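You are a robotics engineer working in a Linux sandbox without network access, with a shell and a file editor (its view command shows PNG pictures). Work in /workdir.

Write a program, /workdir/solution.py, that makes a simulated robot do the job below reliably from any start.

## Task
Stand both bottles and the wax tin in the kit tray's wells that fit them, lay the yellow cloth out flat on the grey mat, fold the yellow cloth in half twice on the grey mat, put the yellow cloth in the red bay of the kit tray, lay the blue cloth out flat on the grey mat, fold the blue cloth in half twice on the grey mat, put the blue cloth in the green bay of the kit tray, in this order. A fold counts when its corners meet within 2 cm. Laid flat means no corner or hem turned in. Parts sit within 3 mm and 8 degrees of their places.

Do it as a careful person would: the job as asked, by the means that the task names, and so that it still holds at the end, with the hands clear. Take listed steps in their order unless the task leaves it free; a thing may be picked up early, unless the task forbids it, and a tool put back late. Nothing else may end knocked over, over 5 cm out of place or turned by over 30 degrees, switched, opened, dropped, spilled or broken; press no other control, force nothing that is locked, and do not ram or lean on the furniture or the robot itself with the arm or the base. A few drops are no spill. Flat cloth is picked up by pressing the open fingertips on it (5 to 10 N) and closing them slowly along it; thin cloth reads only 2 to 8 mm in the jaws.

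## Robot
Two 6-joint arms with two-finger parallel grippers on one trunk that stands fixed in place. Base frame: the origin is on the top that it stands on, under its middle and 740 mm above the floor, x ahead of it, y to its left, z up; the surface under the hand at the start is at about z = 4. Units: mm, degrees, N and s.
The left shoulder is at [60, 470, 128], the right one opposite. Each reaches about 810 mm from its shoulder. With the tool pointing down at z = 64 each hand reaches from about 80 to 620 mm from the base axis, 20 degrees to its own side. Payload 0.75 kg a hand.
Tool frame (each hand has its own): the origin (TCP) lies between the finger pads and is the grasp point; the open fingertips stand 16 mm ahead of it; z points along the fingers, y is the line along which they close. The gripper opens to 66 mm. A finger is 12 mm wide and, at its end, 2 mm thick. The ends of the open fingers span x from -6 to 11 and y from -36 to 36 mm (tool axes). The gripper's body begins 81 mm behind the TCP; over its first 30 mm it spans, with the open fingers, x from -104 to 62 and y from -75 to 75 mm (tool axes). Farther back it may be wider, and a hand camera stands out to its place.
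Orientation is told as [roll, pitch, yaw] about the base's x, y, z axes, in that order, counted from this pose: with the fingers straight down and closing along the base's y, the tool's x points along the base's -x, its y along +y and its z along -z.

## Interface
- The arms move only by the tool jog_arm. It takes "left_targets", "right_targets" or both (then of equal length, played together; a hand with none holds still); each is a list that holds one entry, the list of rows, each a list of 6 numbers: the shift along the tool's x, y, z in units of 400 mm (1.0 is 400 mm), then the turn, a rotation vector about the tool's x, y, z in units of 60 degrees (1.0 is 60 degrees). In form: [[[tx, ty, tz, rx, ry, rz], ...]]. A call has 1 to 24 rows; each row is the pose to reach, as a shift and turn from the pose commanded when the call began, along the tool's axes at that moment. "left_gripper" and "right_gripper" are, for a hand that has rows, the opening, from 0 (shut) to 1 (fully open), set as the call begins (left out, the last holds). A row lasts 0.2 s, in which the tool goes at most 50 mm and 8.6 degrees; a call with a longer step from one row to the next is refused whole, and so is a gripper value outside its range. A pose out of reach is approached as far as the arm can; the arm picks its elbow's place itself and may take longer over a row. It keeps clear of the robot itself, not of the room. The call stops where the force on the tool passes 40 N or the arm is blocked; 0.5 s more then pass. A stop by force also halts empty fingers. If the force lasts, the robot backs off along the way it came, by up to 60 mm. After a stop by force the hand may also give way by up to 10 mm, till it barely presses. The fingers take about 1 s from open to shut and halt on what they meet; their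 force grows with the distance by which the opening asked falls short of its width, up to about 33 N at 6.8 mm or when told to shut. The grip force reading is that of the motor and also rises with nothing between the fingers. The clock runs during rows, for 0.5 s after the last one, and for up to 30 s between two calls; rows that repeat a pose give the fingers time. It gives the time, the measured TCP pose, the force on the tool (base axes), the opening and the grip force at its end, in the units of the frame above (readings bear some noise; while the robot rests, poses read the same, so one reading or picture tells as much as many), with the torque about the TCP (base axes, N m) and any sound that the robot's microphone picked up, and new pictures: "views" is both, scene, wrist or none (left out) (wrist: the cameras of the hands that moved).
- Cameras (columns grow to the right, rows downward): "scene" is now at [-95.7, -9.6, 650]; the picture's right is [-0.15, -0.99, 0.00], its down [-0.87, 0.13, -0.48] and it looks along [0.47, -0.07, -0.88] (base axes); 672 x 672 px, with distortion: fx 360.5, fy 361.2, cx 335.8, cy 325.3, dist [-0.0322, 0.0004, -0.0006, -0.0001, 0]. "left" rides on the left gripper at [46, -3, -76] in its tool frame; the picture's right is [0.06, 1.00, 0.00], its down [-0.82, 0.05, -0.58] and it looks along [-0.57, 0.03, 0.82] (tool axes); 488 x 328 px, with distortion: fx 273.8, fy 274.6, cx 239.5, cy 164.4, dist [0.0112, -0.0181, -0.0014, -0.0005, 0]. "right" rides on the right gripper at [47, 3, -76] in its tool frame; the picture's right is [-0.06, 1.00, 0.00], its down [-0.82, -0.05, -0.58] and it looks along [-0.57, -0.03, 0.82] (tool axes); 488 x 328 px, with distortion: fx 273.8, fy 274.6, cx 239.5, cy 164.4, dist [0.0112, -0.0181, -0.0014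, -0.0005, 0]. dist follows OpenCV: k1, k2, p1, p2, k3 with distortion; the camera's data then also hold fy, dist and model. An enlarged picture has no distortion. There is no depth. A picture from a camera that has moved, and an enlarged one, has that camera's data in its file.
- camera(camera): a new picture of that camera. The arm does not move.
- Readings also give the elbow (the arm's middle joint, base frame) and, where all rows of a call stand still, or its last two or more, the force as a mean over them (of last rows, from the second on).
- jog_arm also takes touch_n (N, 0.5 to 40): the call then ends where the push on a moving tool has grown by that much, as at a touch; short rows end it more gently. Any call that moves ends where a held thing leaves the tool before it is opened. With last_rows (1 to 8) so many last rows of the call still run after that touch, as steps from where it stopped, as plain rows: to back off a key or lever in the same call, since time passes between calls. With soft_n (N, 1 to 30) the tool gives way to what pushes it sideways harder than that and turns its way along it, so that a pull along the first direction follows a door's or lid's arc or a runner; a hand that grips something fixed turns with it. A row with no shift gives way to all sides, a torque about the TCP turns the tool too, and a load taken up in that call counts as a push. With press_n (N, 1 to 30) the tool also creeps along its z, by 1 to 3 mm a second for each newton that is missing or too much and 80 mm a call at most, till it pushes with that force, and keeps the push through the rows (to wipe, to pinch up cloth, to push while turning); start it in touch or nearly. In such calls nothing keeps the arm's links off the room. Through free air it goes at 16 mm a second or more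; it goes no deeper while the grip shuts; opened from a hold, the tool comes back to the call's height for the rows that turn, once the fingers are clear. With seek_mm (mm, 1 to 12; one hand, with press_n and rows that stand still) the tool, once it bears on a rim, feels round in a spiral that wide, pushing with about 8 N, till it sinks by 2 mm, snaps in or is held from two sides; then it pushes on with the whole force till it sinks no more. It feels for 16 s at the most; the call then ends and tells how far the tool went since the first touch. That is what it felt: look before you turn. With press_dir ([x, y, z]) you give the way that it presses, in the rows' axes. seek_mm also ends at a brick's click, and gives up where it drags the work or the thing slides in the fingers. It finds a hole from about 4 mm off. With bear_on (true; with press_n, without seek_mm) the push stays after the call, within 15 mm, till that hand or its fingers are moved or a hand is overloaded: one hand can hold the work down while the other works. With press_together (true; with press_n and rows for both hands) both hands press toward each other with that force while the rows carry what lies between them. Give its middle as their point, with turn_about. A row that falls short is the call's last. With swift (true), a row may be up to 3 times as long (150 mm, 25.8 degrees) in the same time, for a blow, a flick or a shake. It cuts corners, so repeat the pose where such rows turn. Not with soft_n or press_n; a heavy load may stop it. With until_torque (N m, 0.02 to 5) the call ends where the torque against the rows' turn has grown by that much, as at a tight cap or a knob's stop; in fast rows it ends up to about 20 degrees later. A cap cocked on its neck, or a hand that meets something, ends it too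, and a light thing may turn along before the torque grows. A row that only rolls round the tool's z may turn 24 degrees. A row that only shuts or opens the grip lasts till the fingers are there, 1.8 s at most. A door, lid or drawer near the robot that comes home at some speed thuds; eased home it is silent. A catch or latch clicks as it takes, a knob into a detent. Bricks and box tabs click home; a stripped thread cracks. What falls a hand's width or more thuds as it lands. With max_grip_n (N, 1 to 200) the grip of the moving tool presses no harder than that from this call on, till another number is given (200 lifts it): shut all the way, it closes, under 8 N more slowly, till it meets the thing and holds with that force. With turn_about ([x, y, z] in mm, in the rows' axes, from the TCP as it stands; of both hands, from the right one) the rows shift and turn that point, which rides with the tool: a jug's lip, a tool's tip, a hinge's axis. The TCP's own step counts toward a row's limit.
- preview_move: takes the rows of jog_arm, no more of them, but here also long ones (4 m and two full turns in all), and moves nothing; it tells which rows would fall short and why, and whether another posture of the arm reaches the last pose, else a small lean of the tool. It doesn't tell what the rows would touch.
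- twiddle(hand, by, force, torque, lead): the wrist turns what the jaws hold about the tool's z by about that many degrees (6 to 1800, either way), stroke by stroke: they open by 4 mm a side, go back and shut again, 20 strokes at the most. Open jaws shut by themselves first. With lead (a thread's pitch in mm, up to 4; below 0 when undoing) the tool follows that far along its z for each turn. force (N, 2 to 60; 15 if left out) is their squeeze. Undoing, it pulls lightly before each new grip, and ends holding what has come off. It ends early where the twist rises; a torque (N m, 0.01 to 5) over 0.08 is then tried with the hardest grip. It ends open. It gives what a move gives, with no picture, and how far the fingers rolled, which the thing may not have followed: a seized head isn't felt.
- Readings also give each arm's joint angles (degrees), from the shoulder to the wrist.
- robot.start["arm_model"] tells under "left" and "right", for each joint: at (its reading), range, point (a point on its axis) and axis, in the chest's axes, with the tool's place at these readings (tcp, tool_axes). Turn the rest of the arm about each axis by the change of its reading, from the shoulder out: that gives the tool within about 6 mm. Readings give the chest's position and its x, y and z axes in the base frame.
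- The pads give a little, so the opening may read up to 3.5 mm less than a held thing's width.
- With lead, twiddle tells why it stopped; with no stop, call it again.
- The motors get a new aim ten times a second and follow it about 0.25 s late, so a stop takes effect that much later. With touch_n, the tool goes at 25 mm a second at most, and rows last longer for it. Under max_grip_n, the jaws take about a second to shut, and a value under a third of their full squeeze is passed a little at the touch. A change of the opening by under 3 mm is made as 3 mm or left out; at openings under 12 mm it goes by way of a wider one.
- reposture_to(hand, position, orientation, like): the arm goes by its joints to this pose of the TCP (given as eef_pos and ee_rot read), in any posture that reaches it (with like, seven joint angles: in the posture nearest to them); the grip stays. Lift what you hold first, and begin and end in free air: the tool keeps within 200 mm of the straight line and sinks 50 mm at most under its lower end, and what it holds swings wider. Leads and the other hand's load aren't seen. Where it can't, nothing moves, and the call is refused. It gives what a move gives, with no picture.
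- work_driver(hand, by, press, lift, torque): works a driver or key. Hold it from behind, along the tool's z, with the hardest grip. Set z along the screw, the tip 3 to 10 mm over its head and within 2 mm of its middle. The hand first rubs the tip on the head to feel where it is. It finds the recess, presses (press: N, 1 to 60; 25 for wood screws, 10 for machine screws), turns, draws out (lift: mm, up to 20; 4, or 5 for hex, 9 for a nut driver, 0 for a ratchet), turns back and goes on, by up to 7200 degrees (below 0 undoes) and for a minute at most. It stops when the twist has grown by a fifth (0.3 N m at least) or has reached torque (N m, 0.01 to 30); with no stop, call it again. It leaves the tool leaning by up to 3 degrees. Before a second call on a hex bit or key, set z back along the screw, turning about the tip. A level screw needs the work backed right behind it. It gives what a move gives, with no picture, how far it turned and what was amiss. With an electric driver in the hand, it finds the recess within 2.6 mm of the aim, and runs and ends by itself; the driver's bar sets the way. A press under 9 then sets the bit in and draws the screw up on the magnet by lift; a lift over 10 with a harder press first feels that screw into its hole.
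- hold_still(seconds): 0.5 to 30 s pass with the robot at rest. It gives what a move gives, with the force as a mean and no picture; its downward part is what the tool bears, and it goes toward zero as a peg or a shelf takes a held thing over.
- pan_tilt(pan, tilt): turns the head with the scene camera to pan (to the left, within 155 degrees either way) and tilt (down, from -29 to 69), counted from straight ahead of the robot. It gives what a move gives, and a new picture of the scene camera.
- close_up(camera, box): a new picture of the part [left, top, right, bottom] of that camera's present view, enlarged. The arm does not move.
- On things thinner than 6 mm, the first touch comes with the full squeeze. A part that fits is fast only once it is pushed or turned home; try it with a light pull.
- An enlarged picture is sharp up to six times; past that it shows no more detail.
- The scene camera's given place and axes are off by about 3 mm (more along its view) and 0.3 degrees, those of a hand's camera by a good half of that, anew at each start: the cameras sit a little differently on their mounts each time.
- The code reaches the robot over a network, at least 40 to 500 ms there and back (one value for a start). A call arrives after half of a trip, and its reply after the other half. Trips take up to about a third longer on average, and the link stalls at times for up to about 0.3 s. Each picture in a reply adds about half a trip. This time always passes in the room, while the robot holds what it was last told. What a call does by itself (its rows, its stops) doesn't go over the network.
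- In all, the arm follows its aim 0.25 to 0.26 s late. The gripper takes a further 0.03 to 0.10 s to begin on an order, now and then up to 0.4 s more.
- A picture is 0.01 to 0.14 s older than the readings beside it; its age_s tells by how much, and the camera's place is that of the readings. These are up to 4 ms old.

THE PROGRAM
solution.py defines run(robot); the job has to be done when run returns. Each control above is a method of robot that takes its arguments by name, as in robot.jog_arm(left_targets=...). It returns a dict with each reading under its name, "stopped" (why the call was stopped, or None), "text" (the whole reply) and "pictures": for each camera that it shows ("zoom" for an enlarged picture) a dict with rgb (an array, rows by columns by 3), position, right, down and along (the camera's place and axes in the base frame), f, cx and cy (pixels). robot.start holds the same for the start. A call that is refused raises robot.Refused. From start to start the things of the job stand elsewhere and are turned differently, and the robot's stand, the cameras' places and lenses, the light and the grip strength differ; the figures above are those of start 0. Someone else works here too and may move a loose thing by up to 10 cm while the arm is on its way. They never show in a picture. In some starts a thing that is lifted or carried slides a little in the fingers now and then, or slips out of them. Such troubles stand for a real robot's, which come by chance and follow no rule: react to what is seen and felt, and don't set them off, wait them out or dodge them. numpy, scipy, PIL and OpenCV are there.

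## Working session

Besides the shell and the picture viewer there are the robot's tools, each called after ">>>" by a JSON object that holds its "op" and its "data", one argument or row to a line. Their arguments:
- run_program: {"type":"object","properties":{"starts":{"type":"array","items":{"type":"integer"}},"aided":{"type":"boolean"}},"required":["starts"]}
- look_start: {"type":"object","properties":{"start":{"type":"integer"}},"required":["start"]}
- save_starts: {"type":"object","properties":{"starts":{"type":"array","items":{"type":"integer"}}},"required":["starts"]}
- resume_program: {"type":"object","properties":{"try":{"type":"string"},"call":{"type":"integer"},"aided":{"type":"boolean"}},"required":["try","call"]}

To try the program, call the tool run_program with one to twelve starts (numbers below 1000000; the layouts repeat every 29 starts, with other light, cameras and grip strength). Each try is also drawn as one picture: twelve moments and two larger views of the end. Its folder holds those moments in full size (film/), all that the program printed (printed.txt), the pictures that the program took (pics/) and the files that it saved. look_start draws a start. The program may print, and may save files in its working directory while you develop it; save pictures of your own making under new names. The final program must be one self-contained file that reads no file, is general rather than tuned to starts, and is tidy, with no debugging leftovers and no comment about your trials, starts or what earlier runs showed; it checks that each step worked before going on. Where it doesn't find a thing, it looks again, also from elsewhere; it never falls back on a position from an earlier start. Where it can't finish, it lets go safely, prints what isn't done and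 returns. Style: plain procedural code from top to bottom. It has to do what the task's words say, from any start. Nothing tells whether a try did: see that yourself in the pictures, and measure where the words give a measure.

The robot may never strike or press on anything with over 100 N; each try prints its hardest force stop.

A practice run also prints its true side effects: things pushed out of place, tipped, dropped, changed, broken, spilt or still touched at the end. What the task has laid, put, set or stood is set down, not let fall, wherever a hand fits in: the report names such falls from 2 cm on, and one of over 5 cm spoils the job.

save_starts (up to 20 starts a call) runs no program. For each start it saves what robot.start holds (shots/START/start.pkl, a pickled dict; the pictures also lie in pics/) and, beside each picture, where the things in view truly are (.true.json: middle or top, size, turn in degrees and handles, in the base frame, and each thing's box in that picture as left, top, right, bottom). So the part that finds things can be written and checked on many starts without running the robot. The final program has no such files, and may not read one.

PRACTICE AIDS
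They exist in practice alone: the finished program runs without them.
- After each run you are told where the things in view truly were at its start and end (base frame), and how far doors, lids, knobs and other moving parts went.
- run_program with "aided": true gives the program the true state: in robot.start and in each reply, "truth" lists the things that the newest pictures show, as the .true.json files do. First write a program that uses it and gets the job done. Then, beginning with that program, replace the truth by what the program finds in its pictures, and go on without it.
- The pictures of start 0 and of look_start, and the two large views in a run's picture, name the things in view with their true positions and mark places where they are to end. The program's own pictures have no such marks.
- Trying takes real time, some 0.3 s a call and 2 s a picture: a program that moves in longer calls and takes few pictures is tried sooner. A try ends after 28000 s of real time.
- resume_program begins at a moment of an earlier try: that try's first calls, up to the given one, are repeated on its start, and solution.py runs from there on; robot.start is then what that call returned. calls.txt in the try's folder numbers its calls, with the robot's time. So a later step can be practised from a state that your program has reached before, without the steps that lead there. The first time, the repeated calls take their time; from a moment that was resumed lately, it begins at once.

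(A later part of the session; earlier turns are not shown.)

```bash
cd /workdir; cat src/p9_run.py; cat dev/e29.py; cat dev/keys.py; cat dev/sim.py; cat dev/check.py
```

```text
# ---------------------------------------------------------------- the job

CLOTHS = {"yellow": RED, "blue": GREEN}
DUE = {"yellow": 4400, "blue": 5300}


def run(robot):
    wake(robot)
    undone = [f"standing the {name} in its well" for name in ITEMS] + [f"folding and stowing the {colour} cloth" for colour in CLOTHS]
    try:
        park(*HANDS)
        survey()
        for hand in ("right", "left"):
            calibrate_hand(hand)
        left_out = stand_items()
        undone = [f"standing the {name} in its well" for name in left_out] + undone[len(ITEMS):]
        for colour, felt in CLOTHS.items():
            put_cloth_away(colour, felt, DUE[colour])
            undone.remove(f"folding and stowing the {colour} cloth")
        undone += [f"keeping the {name} in its well" for name, off in off_wells().items() if off > 4 and name not in left_out]
        undone += [f"keeping the {colour} cloth neat in its bay" for colour, felt in CLOTHS.items() if see_stowed(colour, felt)[1] > 22]
    except (GiveUp, Setback, robot.Refused) as trouble:
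        print("Stopped:", trouble)
        let_go()
        park(*HANDS)
    for step in undone:
        print("Not done:", step)
LIMIT=900
OPTION={}
def own(colour): return np.array(truth(colour+' cloth')['own_corners'])+state['shift']
def feats(shape): return 'none' if not shape else 'area %.2f %s %s rag %.0f'%(shape['area']/CLOTH_SIZE**2,shape['sides'].round(),shape['missing'].round(),shape['ragged'])
def note(tag,colour):
    if not truth(colour+' cloth'): return
    c=own(colour)[state['order']]; d=lambda i,j,n=3:round(float(np.linalg.norm((c[i]-c[j])[:n])))
    far=[max(d(i,j,n) for i in range(4) for j in range(i)) for n in (2,3)]
    print('   OWN',tag,c.round().astype(int).tolist(),'t=%d'%state['reply']['time'],{'flat':'','one':[d(0,3,2),d(1,2,2)]}.get(tag,far))
def wrapped(f):
    g=globals()[f.__name__[1:]]; globals()[f.__name__[1:]]=lambda *a,**k:f(g,*a,**k)
@wrapped
def _survey(g):
    g(); t=truth('grey mat')
    if t: state['shift']=np.r_[state['mat'][:2]-t['top'][:2],0]
@wrapped
def _find_cloth(g,colour):
    if state['reply']['time']>LIMIT: raise GiveUp('time')
    shape=g(colour); t=truth(colour+' cloth')
    print('   SEEN',colour,feats(shape),'|',t and (t['lies_open'],t['top_z'],own(colour)[:,2].round().tolist())); return shape
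@wrapped
def _spread(g,colour,doubled,due):
    state['colour']=colour; state['n']=state.get('n',0)+1; OPTION.update(options(state['k'],state['n']))
    print('   CASE',state['k'],colour,' '.join(f'{a}={b}'.replace(' ','') for a,b in OPTION.items()))
    shape=g(colour,doubled,due)
    if truth(colour+' cloth'):
        c=own(colour); state['order']=[int(np.argmin([distance(p,q) for p in c])) for q in shape['corners']]; note('flat',colour)
    return shape
@wrapped
def _fold_flat(g,*a): print('   FOLD1'); g(*a)
@wrapped
def _fold_again(g,*a): print('   FOLD2'); g(*a)
@wrapped
def _stow(g,*a): print('   STOW'); g(*a)
@wrapped
def _pinch(g,poses,*a):
    try: g(poses,*a)
    finally: print('   PINCH',[(h[0],gap(h)) for h in poses])
@wrapped
def _let_go(g):
    print('   SETBACK',_sys.exc_info()[1]); g()
@wrapped
def _off_wells(g):
    off=g(); print('   OFF',{k:round(float(v),1) for k,v in off.items()},'t=%d'%state['reply']['time']); return off
@wrapped
def _run(g,robot):
    state_k=which(robot); w=globals()['wake']
    def wake2(r): w(r); state['k']=state_k
    globals()['wake']=wake2; g(robot)
def which(robot):
    key=[round(v,1) for v in robot.start['left_eef_pos']]
    return KEYS.index(key) if key in KEYS else int(abs(key[1])*10)%97
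def options(k,n): return {'rows':(9,24)[(k+n)%2]}
def worst():
    c=own(state['colour'])[:,:2]; return np.linalg.norm(c[:,None]-c,axis=2).max()
@wrapped
def _see_folded(g,colour,folds,leeway):
    tag=('one','two')[folds-1]
    try: shape=g(colour,folds,leeway*(1.3 if folds==2 else 1))
    except Setback: note(tag,colour); print('   NEAT',tag,False); raise
    note(tag,colour); print('   NEAT',tag,True,feats(shape))
    if folds==1: state['hc']=shape['corners'][2]
    else: print('   OVER %.0f'%(state['hc']-shape['corners'][2])[1])
    return shape
@wrapped
def _corner_spread(g,*a):
    v=g(*a); print('   GAUGE %.0f'%v); return v
@wrapped
def _hand_zoom(g,*a):
    try: v=g(*a)
    except Exception: print('   PEEKERR',_tb.format_exc()); v=None
    print('   PEEK two' if v else '   NOPEEK'); return v
@wrapped
def _see_stowed(g,colour,felt):
    try: return g(colour,felt)
    finally: note('bay',colour)
@wrapped
def _smooth_corner(g,*a):
    print('   TAMP',OPTION['rows']); g(*a)
@wrapped
def _ease_back(g,*a):
    print('   EASE'); g(*a)
@wrapped
def _fold_twice(g,colour,flat,leeway):
    try: g(colour,flat,1.3)
    except Setback as e:
        if 'meet' not in str(e): raise
def settle(colour,felt,leeway):
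    shape,apart=see_stowed(colour,felt)
    for step in ('sse','ess')[(state['k']//2+state['n'])%2]+'s':
        if step=='s': smooth_corner(corner_tips(shape)[0],TRAY_FLOOR)
        else: ease_back(shape,felt)
        shape,apart=see_stowed(colour,felt)
    if colour=='blue': raise Setback('neatly')
KEYS=[[347.8, 53.5, 211.3], [346.4, 64.4, 211.3], [343.7, 75.5, 211.2], [347.6, 57.9, 211.0], [344.8, 71.9, 211.5], [341.5, 86.9, 211.5], [338.0, 98.7, 211.7], [350.3, 39.3, 210.7], [276.6, 81.3, 274.7], [344.7, 72.7, 211.5], [349.5, 44.7, 211.5], [343.6, 76.1, 235.1], [343.2, 80.1, 211.8], [339.6, 95.1, 257.7], [342.3, 85.5, 211.0], [342.8, 78.4, 211.7], [338.8, 99.3, 254.4], [338.4, 96.8, 212.0], [288.9, 5.4, 211.2], [339.9, 93.2, 211.7], [340.8, 89.8, 211.7], [335.4, 108.7, 212.0], [350.1, 43.6, 211.3], [281.3, 61.4, 266.7], [288.4, 0.8, 211.1], [341.8, 86.4, 212.1], [341.4, 87.4, 211.6], [287.6, 15.2, 211.0], [346.5, 64.1, 211.3], [347.7, 55.8, 210.9], [341.3, 89.1, 211.9], [343.9, 74.8, 211.1], [346.3, 67.0, 211.9], [342.3, 82.0, 211.4], [341.7, 85.6, 211.9], [336.4, 105.7, 254.9], [352.1, 27.9, 211.0], [336.5, 104.1, 251.3], [346.5, 65.1, 211.6], [339.0, 95.9, 211.9]]
# dry run of planning functions on a logged state
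import sys; sys.path.insert(0,'/workdir/dev')
from load import *
exec(src()); OPTION={'rows':9}
L=log(runs(20)[0]); i=[i for i,d in enumerate(L) if 'do_cloth' in d['stack']][0]
state.update(pickle.loads(L[i-1]['state'])); state['reply']=[d for d in L[:i] if d['what']=='jog_arm'][-1]
import time
BOT=[((110,-89),19,116),((0,-89),14.5,91),((-110,-89),30,42)]
class R:
    rows=0
    def jog_arm(s,**kw):
        r=dict(state['reply'],stopped=None,text='')
        for h in HANDS:
            if h+'_targets' in kw:
                rows=np.array([[0]*6]+kw[h+'_targets'][0]); st=np.linalg.norm(np.diff(rows[:,:3],axis=0),axis=1).max()*400
                rot=Rotation.from_rotvec(rows[:,3:]*60,degrees=True); tu=np.degrees((rot[:-1].inv()*rot[1:]).magnitude()).max()
                assert st<50 and tu<8.6,(st,tu)
                p,a=state['command'][h]; r[h+'_eef_pos']=p+a@rows[-1,:3]*400; r[h+'_ee_rot']=Rotation.from_matrix(a@rot[-1].as_matrix()@FINGERS_DOWN).as_euler('xyz',degrees=True); r[h+'_finger_gap']=2.1; r[h+'_gripper_force']=30; r[h+'_joint angles']=np.insert(inverse(h,r[h+'_eef_pos'],a@rot[-1].as_matrix())[0],2,0)
                n=len(rows)-1
        old=state['reply']; state['reply']=r; P={h:where(h) for h in HANDS}; state['reply']=old; s.rows+=n
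        s.bad+=[('ROLL',h,round(r[h+'_joint angles'][6]),round(old[h+'_joint angles'][6])) for h in HANDS if abs(r[h+'_joint angles'][6]-old[h+'_joint angles'][6])>215]
        s.worst=min(s.worst,clearance(P)); s.at=[f.name for f in __import__('traceback').extract_stack()][-5:-1] if s.worst==clearance(P) else getattr(s,'at',0); s.bad+=[(h,P[h].round(),joints_for(h,P[h])[0][3:].round(),round(joints_for(h,P[h])[1])) for h in HANDS if not reachable(h,P[h],0)]
        pts=HAND_POINTS@axes_of(P['right']).T+P['right'][:3]
        for w,rad,top in BOT:
            q=placed(w,state['tray']); s.bot=min(s.bot,np.hypot(np.maximum(np.linalg.norm(pts[:,:2]-q,axis=1)-rad,0),np.maximum(pts[:,2]-top,0)).min())
        return r
state['robot']=R(); held_state=lambda:0
def square(mid,turn=0,half=(126.5,126.5)):
    c=placed(np.array([[-1,1],[-1,-1],[1,-1],[1,1]])*half,np.r_[mid,turn]); o=np.vstack([np.linspace(a,b,int(distance(a,b)),endpoint=False) for a,b in zip(c,np.roll(c,-1,0))])
    return squared_up({'outline':o,'middle':np.array(mid,float),'area':253.**2})
def attempt(name,f):
    r=state['robot']; r.worst=r.bot=999; r.bad=[]; r.rows=0; t=time.time()
    try: f()
    except Setback as e: _p('SETBACK',e)
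    park(*HANDS); _p(name,'clear %.0f bottles %.0f'%(r.worst,r.bot),'rows',r.rows,'cpu %.1f'%(time.time()-t),r.bad[:2],r.at if r.worst<12 else '')
_p=print; print=lambda *a:0; scene_zoom=lambda *a:0
if __name__=='__main__':
  for mat in ((395,-10),(345,-60),(395,-60),(345,-10),(295,-10)):
    state['mat']=np.r_[mat,0.]; state['tray']=np.r_[np.add(mat,[10,-320]),0.]
    for h in HANDS: resync(h)
    m=lay_middle(); _p(state['mat'])
    x=max(state['mat'][0]-148,215)+63; y=max(state['mat'][1]-20,-70)
    for t in (-6,0,5): attempt('fold1',lambda:fold_flat(square(m,t)))
    for fade in (0,):
      OPTION['fade']=fade
      attempt('fold2',lambda:fold_again(square([x,y],2,(63,126)),0))
    if len(sys.argv)>1: continue
    pk=square([x,y-63],2,(63,63))
    for felt in (RED,GREEN):
      attempt('stow',lambda:stow(pk,felt,0))
      attempt('smooth',lambda:smooth_corner(corner_tips(square(placed(BAYS[felt],state['tray']),0,(63,63)))[0],TRAY_FLOOR))
      attempt('ease',lambda:ease_back(square(placed(BAYS[felt],state['tray']),0,(63,63)),felt))
      attempt('back',lambda:take_off_tray(square(placed(BAYS[felt],state['tray']),0,(63,63))))
    attempt('matsmooth',lambda:smooth_corner(corner_tips(pk)[2],MAT_TOP))
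    attempt('shake',lambda:shake_out(corner_tips(pk)[2:3]))
    attempt('shake',lambda:shake_out(corner_tips(square([x,y],2,(63,126)))[2:3]))
    for k in range(4): attempt('iron',lambda:iron(corner_tips(square(m,3))[k],'left' if k in(0,3) else 'right',60))
import sys,ast,builtins
s=open('/workdir/solution.py').read(); t=ast.parse(s)
names=set(dir(builtins))
for n in ast.walk(t):
    if isinstance(n,(ast.FunctionDef,ast.ClassDef)): names.add(n.name)
    if isinstance(n,ast.Name) and isinstance(n.ctx,ast.Store): names.add(n.id)
    if isinstance(n,ast.arg): names.add(n.arg)
    if isinstance(n,ast.alias): names.add(n.asname or n.name)
    if isinstance(n,ast.ExceptHandler) and n.name: names.add(n.name)
print('undefined:',{n.id for n in ast.walk(t) if isinstance(n,ast.Name)}-names)
F={n.name:n for n in t.body if isinstance(n,ast.FunctionDef)}
for n in ast.walk(t):
    if isinstance(n,ast.Call) and isinstance(n.func,ast.Name) and n.func.id in F and not any(isinstance(a,ast.Starred) for a in n.args):
        a=F[n.func.id].args; k=len(n.args)+sum(kw.arg in [x.arg for x in a.args] for kw in n.keywords)
        if k<len(a.args)-len(a.defaults) or (k>len(a.args) and not a.vararg): print('args:',n.func.id,n.lineno)
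if len(sys.argv)>1:
    used={n.id for n in ast.walk(t) if isinstance(n,ast.Name) and isinstance(n.ctx,ast.Load)}
    print('unused:',[f for f in F if f not in used],[x.id for n in t.body if isinstance(n,ast.Assign) for y in n.targets for x in ast.walk(y) if isinstance(x,ast.Name) and x.id not in used])
```

```bash
cd /workdir; cat src/p1_base.py
```

```text
"""Stock the care kit: stand the bottles and the tin in their wells, then spread, fold and stow both cloths.

Lengths are in mm and angles in degrees. A hand's pose is [x, y, z, yaw, lean x, lean y]: the place of the
TCP, the heading that its camera faces, and the way that the fingers lean from straight down.
"""
import cv2
import numpy as np
from scipy.ndimage import gaussian_filter1d, minimum_filter1d
from scipy.optimize import least_squares
from scipy.spatial.transform import Rotation

HANDS = ("left", "right")
SIDE = {"left": 1.0, "right": -1.0}
FINGERS_DOWN = np.diag([-1.0, 1.0, -1.0])
REAL_JOINTS = [0, 1, 3, 4, 5, 6]
FULL_GAP = 66.0
TIP = 16.0

state = {}


class GiveUp(Exception):
    """A step cannot be finished."""


class Setback(Exception):
    """A move with cloth went wrong: let go, look again and go on from what is seen."""


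# ---------------------------------------------------------------- geometry

def wrap(angle, period=360.0):
    return (angle + period / 2) % period - period / 2


def unit(vector):
    return np.asarray(vector, float) / max(np.linalg.norm(vector), 1e-9)


def heading(vector):
    return np.degrees(np.arctan2(vector[1], vector[0]))


def toward(angle):
    return np.array([np.cos(np.radians(angle)), np.sin(np.radians(angle))])


def distance(a, b):
    return np.linalg.norm(np.asarray(a, float)[:2] - np.asarray(b, float)[:2])


def turn_y(angle):
    c, s = toward(angle)
    return np.array([[c, 0, s], [0, 1, 0], [-s, 0, c]])


def turn_z(angle):
    c, s = toward(angle)
    return np.array([[c, -s, 0], [s, c, 0], [0, 0, 1]])


def turn_by(vector):
    return cv2.Rodrigues(np.radians(np.asarray(vector, float)))[0]


def pose(place, z, yaw=0.0, lean=(0.0, 0.0)):
    return np.array([place[0], place[1], z, yaw, lean[0], lean[1]], float)


def shifted(p, by):
    return p + np.r_[by, np.zeros(6 - len(by))]


def at_height(p, z):
    return np.r_[p[:2], z, p[3:]]


def axes_of(p):
    return turn_by([p[5], -p[4], 0]) @ turn_z(p[3]) @ FINGERS_DOWN


# ---------------------------------------------------------------- kinematics

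def arm_from_model(start, hand):
    """Link lengths of an arm. Its errors (joint zeros, seat, camera mount) are found by calibrate_hand."""
    model = start["arm_model"][hand]
    points = np.array(model["point"])
    upper = points[3] - points[1]
    return {"shoulder": points[1] + start["chest position"],
            "upper": np.linalg.norm(upper),
            "crook": heading([upper[2], upper[:2] @ toward(-SIDE[hand] * model["at"][0])]) - model["at"][1],
            "fore": np.linalg.norm(points[5] - points[3]),
            "hand": np.linalg.norm(np.array(model["tcp"]) - points[5]),
            "range": np.array(model["range"])[REAL_JOINTS],
            "errors": np.zeros(17)}


def forward(hand, q):
    """Place and axes of the tool that the joint angles q stand for."""
    arm, s = state["arm"][hand], -SIDE[hand]
    waist = turn_z(s * q[0])
    fore = waist @ turn_y(q[1] + q[2])
    axes = fore @ turn_z(s * q[3]) @ turn_y(q[4]) @ turn_z(s * q[5])
    elbow = arm["shoulder"] + arm["upper"] * (waist @ turn_y(q[1] + arm["crook"]))[:, 2]
    return elbow + arm["fore"] * fore[:, 2] + arm["hand"] * axes[:, 2], axes


def inverse(hand, place, axes):
    """Joint angles (elbow up) for a tool pose, and by how much the wrist is within the arm's reach."""
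    arm, s = state["arm"][hand], -SIDE[hand]
    wrist = place - arm["hand"] * axes[:, 2] - arm["shoulder"]
    a, b, far = arm["upper"], arm["fore"], np.linalg.norm(wrist)
    slope = np.degrees(np.arccos(wrist[2] / far))
    upper = slope - np.degrees(np.arccos(np.clip((a * a + far * far - b * b) / (2 * a * far), -1, 1)))
    fore = slope + np.degrees(np.arccos(np.clip((b * b + far * far - a * a) / (2 * b * far), -1, 1)))
    rest = (turn_z(heading(wrist)) @ turn_y(fore)).T @ axes
    q = [s * heading(wrist), upper - arm["crook"], fore - upper + arm["crook"], s * heading(rest[:, 2]),
         np.degrees(np.arccos(np.clip(rest[2, 2], -1, 1))), s * heading([-rest[2, 0], rest[2, 1]])]
    return np.array(q), a + b - far


def true_tool(hand, q, errors=None):
    """Where the tool truly is when the joints read q."""
    arm = state["arm"][hand]
    errors = arm["errors"] if errors is None else errors
    place, axes = forward(hand, q + errors[:6])
    seat = turn_by([errors[9], errors[10], 0])
    return arm["shoulder"] + errors[6:9] + seat @ (place - arm["shoulder"]), seat @ axes


def joints_for(hand, p):
    """The joint readings at which the tool truly has the pose p, and the reach that is left."""
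    arm = state["arm"][hand]
    errors = arm["errors"]
    seat = turn_by([errors[9], errors[10], 0])
    place = arm["shoulder"] + seat.T @ (p[:3] - arm["shoulder"] - errors[6:9])
    q, spare = inverse(hand, place, seat.T @ axes_of(p))
    return q - errors[:6], spare


def reachable(hand, p, spare=10.0):
    q, left_over = joints_for(hand, p)
    limits, roll = state["arm"][hand]["range"], SIDE[hand] * wrap(p[3] - outward(hand, p))
    return bool(left_over > spare and q[4] > 18 and abs(q[3]) < 95 and abs(q[5]) < 165 and abs(q[5] - roll) < 180
                and np.all(q > limits[:, 0] + 4) and np.all(q < limits[:, 1] - 4))


def outward(hand, place):
    """Heading from the hand's shoulder to a place."""
    return heading(np.asarray(place)[:2] - state["arm"][hand]["shoulder"][:2])


def read_tool(hand):
    reply = state["reply"]
    axes = Rotation.from_euler("xyz", reply[hand + "_ee_rot"], degrees=True).as_matrix() @ FINGERS_DOWN
    return np.array(reply[hand + "_eef_pos"], float), axes


def read_joints(hand):
    return inverse(hand, *read_tool(hand))[0]


def pose_at(hand, q):
    """The hand's true pose at the joint readings q."""
    place, axes = true_tool(hand, q)
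    lean = unit(axes[:2, 2]) * np.degrees(np.arccos(np.clip(-axes[2, 2], -1, 1)))
    upright = turn_by([-lean[1], lean[0], 0]) @ axes
    return facing(hand, np.r_[place, heading(-upright[:, 0]), lean])


def facing(hand, p):
    """The same pose, with its yaw counted the way round that the wrist can turn."""
    out = outward(hand, p)
    return np.r_[p[:3], out + wrap(p[3] - out), p[4:]]


def where(hand):
    return pose_at(hand, read_joints(hand))


def gap(hand):
    return state["reply"][hand + "_finger_gap"]


# ---------------------------------------------------------------- motion

def resync(hand):
    """Count the next rows from where the hand has got to."""
    state["command"][hand] = read_tool(hand)
    state["aim"][hand] = where(hand)


def turn_vector(turn):
    return Rotation.from_matrix(turn).as_rotvec(degrees=True)


def rows_for(paths):
    """The place and axes to command for each pose of the paths, with rows put in where a step is too long."""
    rows = [{hand: state["command"][hand] for hand in paths}]
    for poses in zip(*paths.values()):
        last, steps = rows[-1], {}
        for hand, p in zip(paths, poses):
            place, axes = forward(hand, joints_for(hand, p)[0])
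            steps[hand] = place - last[hand][0], turn_vector(axes @ last[hand][1].T)
        parts = 1 + int(max(max(np.linalg.norm(shift) / 48, np.linalg.norm(turn) / 8.3) for shift, turn in steps.values()))
        rows += [{hand: (last[hand][0] + share * shift, turn_by(share * turn) @ last[hand][1]) for hand, (shift, turn) in steps.items()}
                 for share in np.arange(1, parts + 1) / parts]
    return rows[1:]


def follow(paths, gaps=None, **options):
    """Play one pose a row for each hand in paths. Returns why the robot stopped early, or None."""
    views = options.pop("views", None)
    rows = rows_for(paths)
    for first in range(0, len(rows), 24):
        order, batch = dict(options), rows[first:first + 24]
        for hand in paths:
            place, axes = state["command"][hand]
            order[hand + "_targets"] = [[np.r_[axes.T @ (row[hand][0] - place) / 400, turn_vector(axes.T @ row[hand][1]) / 60]
                                         .round(6).tolist() for row in batch]]
            if gaps and hand in gaps:
                order[hand + "_gripper"] = float(np.clip(gaps[hand] / FULL_GAP, 0, 1))
            if "press_n" in options and len(paths) == 1:
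                order.setdefault("press_dir", (-axes_of(state["aim"][hand])[2]).round(4).tolist())
        if views and first + 24 >= len(rows):
            order["views"] = views
        state["reply"] = state["robot"].jog_arm(**order)
        stopped = state["reply"]["stopped"] or ("out of reach" if "hand out of reach" in state["reply"]["text"] else None)
        for hand, path in paths.items():
            state["command"][hand], state["aim"][hand] = batch[-1][hand], np.array(path[-1], float)
            if stopped or "press_n" in options:
                resync(hand)
        if stopped:
            return stopped
    return None


def turn_between(a, b):
    return np.degrees(np.arccos(np.clip((np.trace(axes_of(a).T @ axes_of(b)) - 1) / 2, -1, 1)))


def rows_between(a, b, pace):
    """How many rows the way from one pose to another needs, as a fraction."""
    turn = max(turn_between(a, b), np.hypot(b[3] - a[3], np.linalg.norm(b[4:] - a[4:])))
    return max(np.linalg.norm(b[:3] - a[:3]) / pace, turn / 6.5, 0.01)


def move(routes, pace=40.0, rest=0, gaps=None, **options):
    """Take each hand along straight lines through its poses, pace mm a row; the hands keep in step."""
    routes = {hand: np.vstack([state["aim"][hand], route]) for hand, route in routes.items()}
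    paths = {hand: [] for hand in routes}
    for leg in range(len(next(iter(routes.values()))) - 1):
        rows = int(np.ceil(max(rows_between(route[leg], route[leg + 1], pace) for route in routes.values())))
        for hand, route in routes.items():
            paths[hand] += list(np.linspace(route[leg], route[leg + 1], rows + 1)[1:])
    return follow({hand: path + path[-1:] * rest for hand, path in paths.items()}, gaps, **options)


def stay(hands, rows, gaps=None, **options):
    return follow({hand: [state["aim"][hand]] * rows for hand in hands}, gaps, **options)


def swing_path(hand, goal, rows):
    """Poses from the hand's aim to a goal, joint by joint and never lower than the ends."""
    first, last = joints_for(hand, state["aim"][hand])[0], joints_for(hand, goal)[0]
    roll = state["reply"][hand + "_joint angles"][6]
    first[5] = np.clip(roll + wrap(first[5] - roll), -172, 172)
    path = np.array([pose_at(hand, q) for q in np.linspace(first, last, rows + 1)])
    path[:, 2] = np.maximum(path[:, 2], np.linspace(path[0, 2], path[-1, 2], rows + 1))
    path[0] = state["aim"][hand]
    return path


def swing_paths(goals):
    """Paths on which the hands swing to their goals, one waiting for the other if need be, and whether they keep clear."""
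    for rows in (1, 2, 3, 4, 6, 8, 10, 12, 14, 16, 18, 21, 24, 28, 32, 40, 48, 64):
        paths = {hand: swing_path(hand, goal, rows) for hand, goal in goals.items()}
        if all(np.linalg.norm(b[:3] - a[:3]) < 42 and turn_between(a, b) < 6.5 for path in paths.values() for a, b in zip(path, path[1:])):
            break
    if len(goals) == 1:
        return paths, True
    needed = min(25, clearance(goals) - 4, clearance(state["aim"]) - 4)
    for lag in (0, 4, -4, 8, -8, 16, -16):
        steps = np.clip(np.arange(rows + abs(lag) + 1)[:, None] - [max(lag, 0), max(-lag, 0)], 0, rows)
        if all(clearance({"left": paths["left"][a], "right": paths["right"][b]}) > needed for a, b in steps[1::2]):
            return {hand: paths[hand][steps[:, k]] for k, hand in enumerate(HANDS)}, True
    return paths, False


def travel(goals, gaps=None, **options):
    """Swing the hands to their goals through free air, by way of their own sides where they would meet."""
    paths, clear = swing_paths(goals)
    if not clear:
        aside = {hand: path[len(path) // 2] + [0, 110 * SIDE[hand], 40, 0, 0, 0] for hand, path in paths.items()}
        follow({hand: list(path[1:]) for hand, path in swing_paths(aside)[0].items()}, gaps)
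        paths = swing_paths(goals)[0]
    return follow({hand: list(path[1:]) for hand, path in paths.items()}, gaps, **options)


def rest_pose(hand):
    place = state["arm"][hand]["shoulder"][:2] + [180, -30 * SIDE[hand]]
    return pose(place, 270, outward(hand, place))


def park(*hands):
    """Bring the hands out of the scene camera's way."""
    away = [hand for hand in hands if np.abs(state["aim"][hand] - rest_pose(hand)).max() > 5]
    if away and travel({hand: rest_pose(hand) for hand in away}, dict.fromkeys(away, 44)):
        for hand in 2 * sorted(away, key=lambda hand: -SIDE[hand] * where(hand)[1]):
            move({hand: shifted(state["aim"][hand], [0, 0, np.clip(200 - where(hand)[2], 1, 60)])})
            travel({hand: rest_pose(hand)})


def wake(robot):
    start = robot.start
    state.clear()
    state.update(robot=robot, reply=start, command={}, aim={}, arm={hand: arm_from_model(start, hand) for hand in HANDS})
    state["mount"] = {hand: hand_view(hand, start["pictures"][hand])["mount"] for hand in HANDS}
    for hand in HANDS:
        resync(hand)
```

```bash
cd /workdir; cat src/p4_cloth.py src/p5_hold.py
```

```text
# ---------------------------------------------------------------- seeing cloth

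CLOTH_SIZE = 253.0


def region_mask(camera, corners):
    """The pixels that show the inside of a polygon."""
    border = np.vstack([np.linspace(a, b, 12) for a, b in zip(corners, np.roll(corners, -1, 0))])
    mask = np.zeros(camera["rgb"].shape[:2], np.uint8)
    return cv2.fillPoly(mask, [project(camera, border).round().astype(np.int32)], 1) > 0


def free_table():
    """The table to the left of the tray."""
    near, far = placed([[-TRAY_SIZE[0] / 2, TRAY_SIZE[1] / 2 + 4], [TRAY_SIZE[0] / 2, TRAY_SIZE[1] / 2 + 4]], state["tray"])
    return np.insert([[10, near[1]], near, far, [745, far[1]], [745, 560], [10, 560]], 2, 0, 1)


def cloth_mask(camera, colour, region):
    _, hue, saturation, value = balanced(camera)
    if colour == "yellow":
        mask = (hue > 34) & (hue < 85) & (saturation > 0.24) & (value > 0.15)
    else:
        mask = (hue > 195) & (hue < 240) & (saturation > 0.22) & (value > 0.12)
    return biggest(opened(mask & region_mask(camera, region), 3))


def cloth_shape(camera, colour, z, region):
    """The cloth's outline at height z (anticlockwise, a point each mm), its area and its tips; None if unseen."""
    mask = cloth_mask(camera, colour, region)
    if mask.sum() < 300:
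        return None
    contour = max(cv2.findContours(mask.astype(np.uint8), cv2.RETR_EXTERNAL, cv2.CHAIN_APPROX_NONE)[0], key=len)
    ring = on_plane(camera, gaussian_filter1d(contour[:, 0].astype(float), 1.2, axis=0, mode="wrap"), z)[:, :2]
    area = cv2.contourArea(ring.astype(np.float32), True)
    ring = ring[::1 if area > 0 else -1]
    ring = np.vstack([ring, ring[:1]])
    walked = np.r_[0, np.cumsum(np.linalg.norm(np.diff(ring, axis=0), axis=1))]
    outline = np.stack([np.interp(np.arange(walked[-1]), walked, ring[:, k]) for k in (0, 1)], 1)
    light = cv2.GaussianBlur(camera["rgb"].astype(np.float32).mean(2), (0, 0), 1.5)
    shape = {"camera": camera, "outline": outline, "area": abs(area),
             "middle": on_plane(camera, np.argwhere(mask)[::7, ::-1], z).mean(0)[:2]}
    shape["tips"] = find_tips(outline, lambda points: sample(light, project(camera, np.insert(points, 2, z, -1))))
    return shape


def fit_line(points):
    """A point on the best line through the points, its way from the first to the last, and the scatter."""
    middle = points.mean(0)
    _, spread, axes = np.linalg.svd(points - middle, full_matrices=False)
    return middle, axes[0] * np.sign(axes[0] @ (points[-1] - points[0])), spread[1] / np.sqrt(len(points))


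def cross(a, b):
    return a[..., 0] * b[..., 1] - a[..., 1] * b[..., 0]


def crossing(first, second):
    return first[0] + first[1] * cross(second[0] - first[0], second[1]) / (cross(first[1], second[1]) + 1e-9)


def find_tips(outline, light_at):
    """The pointed places of an outline. Each is rated by how much it looks like a corner of one flat layer."""
    ahead, behind = np.roll(outline, -16, 0) - outline, np.roll(outline, 16, 0) - outline
    angles = np.degrees(np.arctan2(cross(ahead, behind), (ahead * behind).sum(1))) % 360
    tips = []
    for index in np.flatnonzero((angles == minimum_filter1d(angles, 25, mode="wrap")) & (angles < 140)):
        sides = [fit_line(outline.take(index + way * np.arange(5, 28), 0, mode="wrap")) for way in (1, -1)]
        place, angle = outline[index], (heading(sides[1][1]) - heading(sides[0][1])) % 360
        blunt = distance(crossing(*sides), place)
        spokes = toward(heading(sides[0][1]) + angle * np.linspace(0.18, 0.82, 9)).T
        light = light_at(place + np.arange(9, 34, 2)[:, None, None] * spokes)
        uneven = np.std(light) / np.mean(light)
        flaws = [(angle - 90) / 16, max(blunt - 1.2, 0) / 1.6, (sides[0][2] + sides[1][2]) / 1.2, uneven / 0.05]
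        tips.append({"place": place, "index": index, "angle": angle, "sides": [side[1] for side in sides], "flaws": flaws,
                     "inward": toward(heading(sides[0][1]) + angle / 2), "clean": 1 / (1 + np.sum(np.square(flaws)) / 2)})
    return tips


def quadrilateral(outline):
    """The corners (near left, near right, far right, far left) where the outline's four main sides cross."""
    corners = cv2.boxPoints(cv2.minAreaRect(outline.astype(np.float32))).astype(float)
    corners = corners[np.argsort([(heading(corner - corners.mean(0)) - 90) % 360 for corner in corners])]
    for band in (30, 12, 5):
        lines = []
        for a, b in zip(corners, np.roll(corners, -1, 0)):
            along, off = (outline - a) @ unit(b - a) / distance(a, b), cross(unit(b - a), outline - a)
            near = np.flatnonzero((np.abs(along - 0.5) < 0.38) & (np.abs(off) < band))
            lines.append(fit_line(outline[near[np.argsort(along[near])]]) if len(near) > 20 else (a, unit(b - a)))
        corners = np.array([crossing(lines[k - 1], lines[k]) for k in range(4)])
    return corners


def squared_up(shape):
    """Add to a shape its quadrilateral, the sides' lengths, and how far the outline strays from corners and sides."""
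    corners, outline = quadrilateral(shape["outline"]), shape["outline"]
    ends = list(zip(corners, np.roll(corners, -1, 0)))
    off = np.min([cross(unit(b - a), outline - a) for a, b in ends], 0)
    from_corners = np.linalg.norm(outline[:, None] - corners, axis=2)
    return dict(shape, corners=corners, sides=np.array([distance(a, b) for a, b in ends]), missing=from_corners.min(0),
                ragged=np.abs(off[from_corners.min(1) > 25]).max(initial=0))


def sharp_edges(light):
    """The strength of sharp edges such as hems. The soft shading of a crease counts for little."""
    fine = cv2.GaussianBlur(light, (0, 0), 1.0) - cv2.GaussianBlur(light, (0, 0), 3.5)
    x, y = cv2.Sobel(fine, -1, 1, 0) / 8, cv2.Sobel(fine, -1, 0, 1) / 8
    xx, xy, yy = [cv2.GaussianBlur(product, (0, 0), 1.6) for product in (x * x, x * y, y * y)]
    return np.sqrt(np.hypot(xx - yy, 2 * xy))


def corner_spread(camera, colour, tip):
    """How far apart the layers' corners lie at a folded cloth's open corner.

    The top layer is the part that no hem cuts off from the inside; the lower layers show as tips of the outline.
    """
    spot, dots = np.r_[tip["place"], heading(tip["inward"]) - 45], 3
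    points = grid((-25, -25), (65, 65), 12, 1 / dots)
    local = points[..., :2].copy()
    points[..., :2] = placed(local, spot)
    pixels, depth = project(camera, points), local.sum(2)
    cloth = cloth_mask(camera, colour, square_of(np.r_[placed([20, 20], spot), spot[2]], (100, 100), 12))
    cloth = opened(sample(cloth.astype(np.uint8), pixels, cv2.INTER_NEAREST), 5)
    hems = sharp_edges(np.log(sample(camera["rgb"].max(2).astype(np.float32), pixels) + 12)) > 0.01
    parts = cv2.connectedComponents(opened(cloth & ~hems, 9).astype(np.uint8))[1]
    inside = parts[(parts > 0) & (depth > depth[cloth].max(initial=0) - 43)]
    if not len(inside):
        return CLOTH_SIZE
    top, outline = local[parts == np.bincount(inside).argmax()], local[cloth]
    disc = cv2.getStructuringElement(cv2.MORPH_ELLIPSE, (8 * dots + 1, 8 * dots + 1)).astype(np.float32)
    pointed = cloth & (cv2.filter2D(cloth.astype(np.float32), -1, disc / disc.sum()) < 0.34) & (local.max(2) < 42)
    corners = np.vstack([top[top.sum(1).argmin()] - 1.8, local[pointed]] + [outline[(outline @ toward(way)).argmin()] for way in (30, 45, 60)])
    return np.linalg.norm(corners[:, None] - corners, axis=2).max()


def hand_zoom(place, yaw):
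    """An enlarged picture of a place on the mat from the right hand's camera, which faces yaw; None if out of reach."""
    target = np.r_[place, 10]
    ways = [gazing("right", target, yaw + turn, slant, far) for far in (190, 215) for slant in (38, 30, 22) for turn in (0, -15, 15)]
    ways = [p for p in ways if reachable("right", p, 15) and tip_of(p)[2] > 45]
    if not ways:
        return None
    travel({"right": at_height(ways[0], max(ways[0][2], 110))}, {"right": FULL_GAP})
    resync("right")
    move({"right": ways[0]}, rest=1)
    camera = view_camera({"hand": "right", "joints": read_joints("right"), "mount": state["mount"]["right"]})
    whole = np.array(camera["rgb"].shape[1::-1])
    corner = np.clip(project(camera, target) - whole * [0.25, 0.3], 0, whole / 2 - 1)
    box = [int(v) for v in np.r_[corner, corner + whole / 2]]
    return view_camera(hand_view("right", state["robot"].close_up(camera="right", box=box)["pictures"]["zoom"]))


def cloth_on_table(colour, lift=1.5):
    """The shape of a cloth that lies on the table, from an enlarged picture; or None."""
    park(*HANDS)
    rough = cloth_shape(scene_picture(), colour, MAT_TOP, free_table())
    if not rough:
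        return None
    camera = scene_zoom(np.insert(rough["outline"], 2, MAT_TOP, 1))
    shape = cloth_shape(camera, colour, surface(rough["middle"]) + lift, free_table())
    return squared_up(shape) if shape and shape["area"] > 0.1 * CLOTH_SIZE ** 2 else None


def cloth_on_tray(colour, felts):
    """The shape of a cloth that lies in or over these bays; or None."""
    park(*HANDS)
    locate_tray()
    middles = np.array([BAYS[felt] for felt in felts])
    spot = np.r_[placed(middles.mean(0), state["tray"]), state["tray"][2]]
    region = square_of(spot, np.ptp(middles, axis=0) + BAY_SIZE + 50, TRAY_TOP)
    shape = cloth_shape(scene_zoom(region), colour, TRAY_FLOOR + 6, region)
    return squared_up(shape) if shape and shape["area"] > 0.07 * CLOTH_SIZE ** 2 else None


def find_cloth(colour):
    """The shape of a cloth wherever it lies. If it is not seen at once, the head looks round."""
    shape = cloth_on_table(colour) or cloth_on_tray(colour, BAYS)
    for head in ((30, 48), (10, 66), (-35, 48)):
        if not shape:
            aim_head(*head)
            shape = cloth_on_table(colour)
            aim_head(*state["head"])
            shape = shape or cloth_on_tray(colour, BAYS)
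    if not shape:
        raise GiveUp(f"the {colour} cloth was not found")
    return shape


# ---------------------------------------------------------------- holding cloth

HAND_BOXES = np.array([[[-20, -36, -45], [15, 36, 16]], [[-35, -62, -81], [30, 62, -45]], [[25, -24, -81], [66, 24, -58]],
                       [[-45, -75, -135], [68, 75, -81]], [[-122, -28, -150], [-45, 28, -81]],
                       [[-50, -50, -240], [50, 50, -135]]], float)
HAND_POINTS = np.vstack([np.stack(np.meshgrid(*np.linspace(*box, 4).T), -1).reshape(-1, 3) for box in HAND_BOXES])


def clearance(poses):
    """Room between the two grippers."""
    room = []
    for a, b in ((poses["left"], poses["right"]), (poses["right"], poses["left"])):
        points = ((HAND_POINTS @ axes_of(a).T + a[:3] - b[:3]) @ axes_of(b))[:, None]
        outside = np.maximum(np.maximum(HAND_BOXES[:, 0] - points, points - HAND_BOXES[:, 1]), 0)
        room.append(np.linalg.norm(outside, axis=2).min())
    return min(room)


def surface(place):
    """Height of the top under a place: the mat or the table."""
    mat = state["mat"]
    local = turn_z(-mat[2])[:2, :2] @ (np.asarray(place)[:2] - mat[:2])
    return MAT_TOP if np.abs(local).max() < MAT_SIZE / 2 else 0.0


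def tip_pose(point, yaw, lean=(0.0, 0.0)):
    """The pose whose fingertips are at point."""
    p = pose(point, point[2], yaw, lean)
    return shifted(p, -TIP * axes_of(p)[:, 2])


def tip_of(p):
    return p[:3] + TIP * axes_of(p)[:, 2]


def holding_pose(hand, point, yaw, tilt=(0.0, 0.0), least=(0.0, 0.0)):
    """Fingertips at point and leaning by least and by what the reach leaves of tilt, or away from the shoulder."""
    out = outward(hand, point)
    ways = [(lean, share) for lean in range(0, 76, 3) for share in (1, 0.85, 0.7, 0.5, 0.25, 0)[:6 if np.any(tilt) else 1]]
    for lean, share in sorted(ways, key=lambda way: way[0] - 30 * way[1]):
        p = tip_pose(point, np.clip(yaw, out - 150, out + 150), lean * toward(out) + share * np.array(tilt) + least)
        if reachable(hand, p, 14) and (HAND_POINTS[64:] @ axes_of(p)[2]).min() + p[2] > 14:
            return p
    raise Setback("out of reach")


def holding_poses(points, yaws, tilts=None, least=0):
    """Poses for both hands, leaning apart by least, or as far as they need."""
    middle = np.mean(list(points.values()), 0)
    for apart in range(least, 45, 4):
        poses = {hand: holding_pose(hand, point, yaws[hand], tilts[hand] if tilts else (0, 0), apart * unit((middle - point)[:2]))
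                 for hand, point in points.items()}
        if clearance(poses) > 16:
            return poses
    raise Setback("no room for both hands")


def pinch_pose(hand, place, yaw, least=0):
    """Both fingertips level on the top at place, or None if that is out of reach."""
    out = outward(hand, place)
    yaw = out + wrap(yaw - out)
    way = toward(yaw) * np.sign(toward(yaw) @ toward(out))
    for lean in range(least, 41, 4):
        slant = np.sin(np.radians(lean))
        p = tip_pose(np.r_[place[:2] + 12 * slant * way, surface(place) + 6 * slant], yaw, lean * way)
        if reachable(hand, p, 14) and reachable(hand, shifted(p, [0, 0, 70]), 4):
            return p
    return None


def press(hands, rows, gaps=None, force=5, **options):
    stay(hands, rows, gaps, press_n=force, **options)


def descend(poses, heights, **options):
    """Come down over the poses by way of these heights, making up for the joints' lag on each leg."""
    for height in heights:
        for hand in poses:
            resync(hand)
        move({hand: shifted(p, [0, 0, height]) for hand, p in poses.items()}, pace=max(8, height * 1.5), **(options if height == heights[-1] else {}))


def jaw_line(p, inward):
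    """The level direction along which the jaws close, counted the way that inward points."""
    line = unit(axes_of(p)[:2, 1])
    return line * np.sign(line @ inward)


def holds(hands):
    return all(gap(hand) > 0.55 for hand in hands)


def touch_down(poses, heights, force):
    """Come down on the poses until the fingertips press with that force. An arm is the stiffer the nearer its hand is."""
    descend(poses, heights)
    for hand in poses:
        resync(hand)
    move({hand: shifted(p, [0, 0, -distance(p, state["arm"][hand]["shoulder"]) ** 2 / 55000]) for hand, p in poses.items()}, pace=7)
    for rows in (3, 2):
        press(poses, rows, force=force)


def braced(hand, p):
    """The pose from which a hand yields to p as it presses: it slips and tips away from its shoulder."""
    back = -0.45 * (distance(p, state["arm"][hand]["shoulder"]) / 520) ** 5 * toward(outward(hand, p))
    return shifted(p, np.r_[3.5 * back, 0, 0, back])


def wait_for_jaws(hands):
    """Wait until the closing fingers have come to rest."""
    for _ in range(5):
        before = [gap(hand) for hand in hands]
        stay(hands, 1, dict.fromkeys(hands, 0))
        if np.abs(np.subtract(before, [gap(hand) for hand in hands])).max() < 0.35:
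            return


def pinch(poses, widths, inwards, force=7, sweep=1.0, bites=(0, 4, 10)):
    """Press the open fingertips on the cloth; the inner one pins it while the outer one sweeps its edge up.

    With no sweep both fingers close on a pleat. A hand that ends empty tries again, wider by the next of the bites.
    """
    inwards = {hand: jaw_line(p, inwards[hand]) for hand, p in poses.items()}
    tilts, empty = dict.fromkeys(poses, 1.2 * sweep), list(poses)
    if travel(raised(poses, 70), widths):
        raise Setback("the way was blocked")
    for again, more in enumerate(bites):
        more = min(more, FULL_GAP - max(widths.values()))
        wider = {hand: widths[hand] + more for hand in empty}
        if again:
            rise(empty, 14)
            stay(empty, 2, wider)
        touch_down({hand: shifted(braced(hand, poses[hand]), np.r_[sweep * more / 2 * inwards[hand], 0, 0, tilts[hand] * inwards[hand]])
                    for hand in empty}, (32, 14), force)
        before = {hand: where(hand) for hand in empty}
        follow({hand: [shifted(before[hand], np.r_[sweep * (wider[hand] / 2 + 3) * inwards[hand], -2] * share) for share in (0.7, 1, 1)]
                for hand in empty}, dict.fromkeys(empty, 0), press_n=force)
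        wait_for_jaws(empty)
        empty = [hand for hand in empty if not holds([hand])]
        if not empty:
            return
        for hand in empty:
            tilts[hand] += (1.2 if again else 2) * np.sign((where(hand) - before[hand])[:2] @ inwards[hand])
    raise Setback("the cloth was not caught")


def carry(*steps, **options):
    """Move the hands that hold cloth through steps, each of which holds a pose for each hand."""
    stopped = move({hand: [step[hand] for step in steps] for hand in steps[0]}, **options)
    if stopped or not all(gap(hand) > 0.15 for hand in steps[0]):
        raise Setback(stopped or "the cloth slipped out")


def raised(poses, by):
    return {hand: shifted(p, [0, 0, by]) for hand, p in poses.items()}


def rise(hands, by=80, gaps=None):
    move({hand: shifted(state["aim"][hand], [0, 0, by]) for hand in hands}, pace=20, gaps=gaps)


def let_go():
    """Lower what the hands still hold, open them and draw them up."""
    for hand in HANDS:
        resync(hand)
    for hand in HANDS:
        point, p = tip_of(where(hand)), where(hand)
        if holds([hand]) and gap(hand) < 14 and point[2] > 45:
            move({hand: shifted(p, [0, 0, 40 - point[2]])}, pace=25)
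    stay(HANDS, 3, dict.fromkeys(HANDS, 30))
    move({hand: at_height(state["aim"][hand], max(state["aim"][hand][2], 140)) for hand in HANDS}, pace=25)


def glide(poses, by):
    """Shift the hands from the poses at a steady height. A soft joint that turns back lets the hand sag at first."""
    for share, sag in ((1 / 3, 5.5), (2 / 3, 2), (1, 0)):
        for hand in poses:
            resync(hand)
        move({hand: shifted(p, np.r_[share * by[hand], sag * np.clip(0.2 - unit(by[hand]) @ toward(outward(hand, p)), 0, 1)])
              for hand, p in poses.items()}, pace=8)


def set_down(poses, inwards, stroke, width=13):
    """Bring the held edges down to their poses, open the jaws to width and slide them off outwards."""
    descend(poses, (8, 0))
    stay(poses, 2, dict.fromkeys(poses, width))
    glide(poses, {hand: -(stroke + 8) * jaw_line(p, inwards[hand]) for hand, p in poses.items()})
    rise(poses, 30)
    rise(poses, 50, dict.fromkeys(poses, 44))


def flat_pinch(hand, place, line):
    """The handiest pose with both fingertips on the top at place and the jaws along line."""
    ways = [p for p in (pinch_pose(hand, place, heading(line) + turn) for turn in (90, -90)) if p is not None]
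    if not ways:
        raise Setback("out of reach")
    return min(ways, key=lambda p: abs(p[3] - outward(hand, place)))


def iron(tip, hand, start):
    """Stroke a corner flat from so far inside it and press its crease, while the other hand holds the cloth down."""
    other, inward = HANDS[hand == "left"], tip["inward"]
    stroking, holding = flat_pinch(hand, tip["place"] + start * inward, inward), flat_pinch(other, tip["place"] + 280 * inward, inward)
    if travel(raised({hand: stroking, other: holding}, 45), {hand: 16, other: 0}):
        raise Setback("the way was blocked")
    touch_down({other: holding}, (20,), 3)
    press([other], 3, force=12, bear_on=True)
    stroking = raised({hand: stroking}, 5.5)
    descend(stroking, (20, 7, 0))
    glide(stroking, {hand: -(start - 13) * inward})
    press([hand], 4, force=8)
    resync(other)
    rise(HANDS, 70)


def slide(shape, by):
    """Press a closed fingertip of each hand on the flat cloth and draw it along."""
    ahead = shape["corners"].mean(0) + [85 * by[0] / np.abs(by).sum(), 0]
    places = {hand: ahead + [0, 100 * SIDE[hand]] for hand in HANDS}
    poses = {hand: flat_pinch(hand, places[hand], [0, 1]) for hand in HANDS}
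    travel(raised(poses, 60), dict.fromkeys(poses, 0))
    touch_down(poses, (20,), 3)
    move({hand: shifted(state["aim"][hand], by + 4 * unit(by)) for hand in poses}, pace=8, press_n=3)
    rise(poses, 60)


def pull_taut():
    """Draw the hands apart until the cloth between them is taut. Returns how far apart the fingertips then are."""
    for hand in ("left", "right", "left"):
        before = where(hand)
        apart = axes_of(state["aim"][hand]).T @ [0, SIDE[hand], 0]
        stay([hand], 14, press_n=2, press_dir=apart.round(4).tolist())
        if distance(before, where(hand)) < 25:
            break
    return distance(*[tip_of(where(hand)) for hand in HANDS])
```

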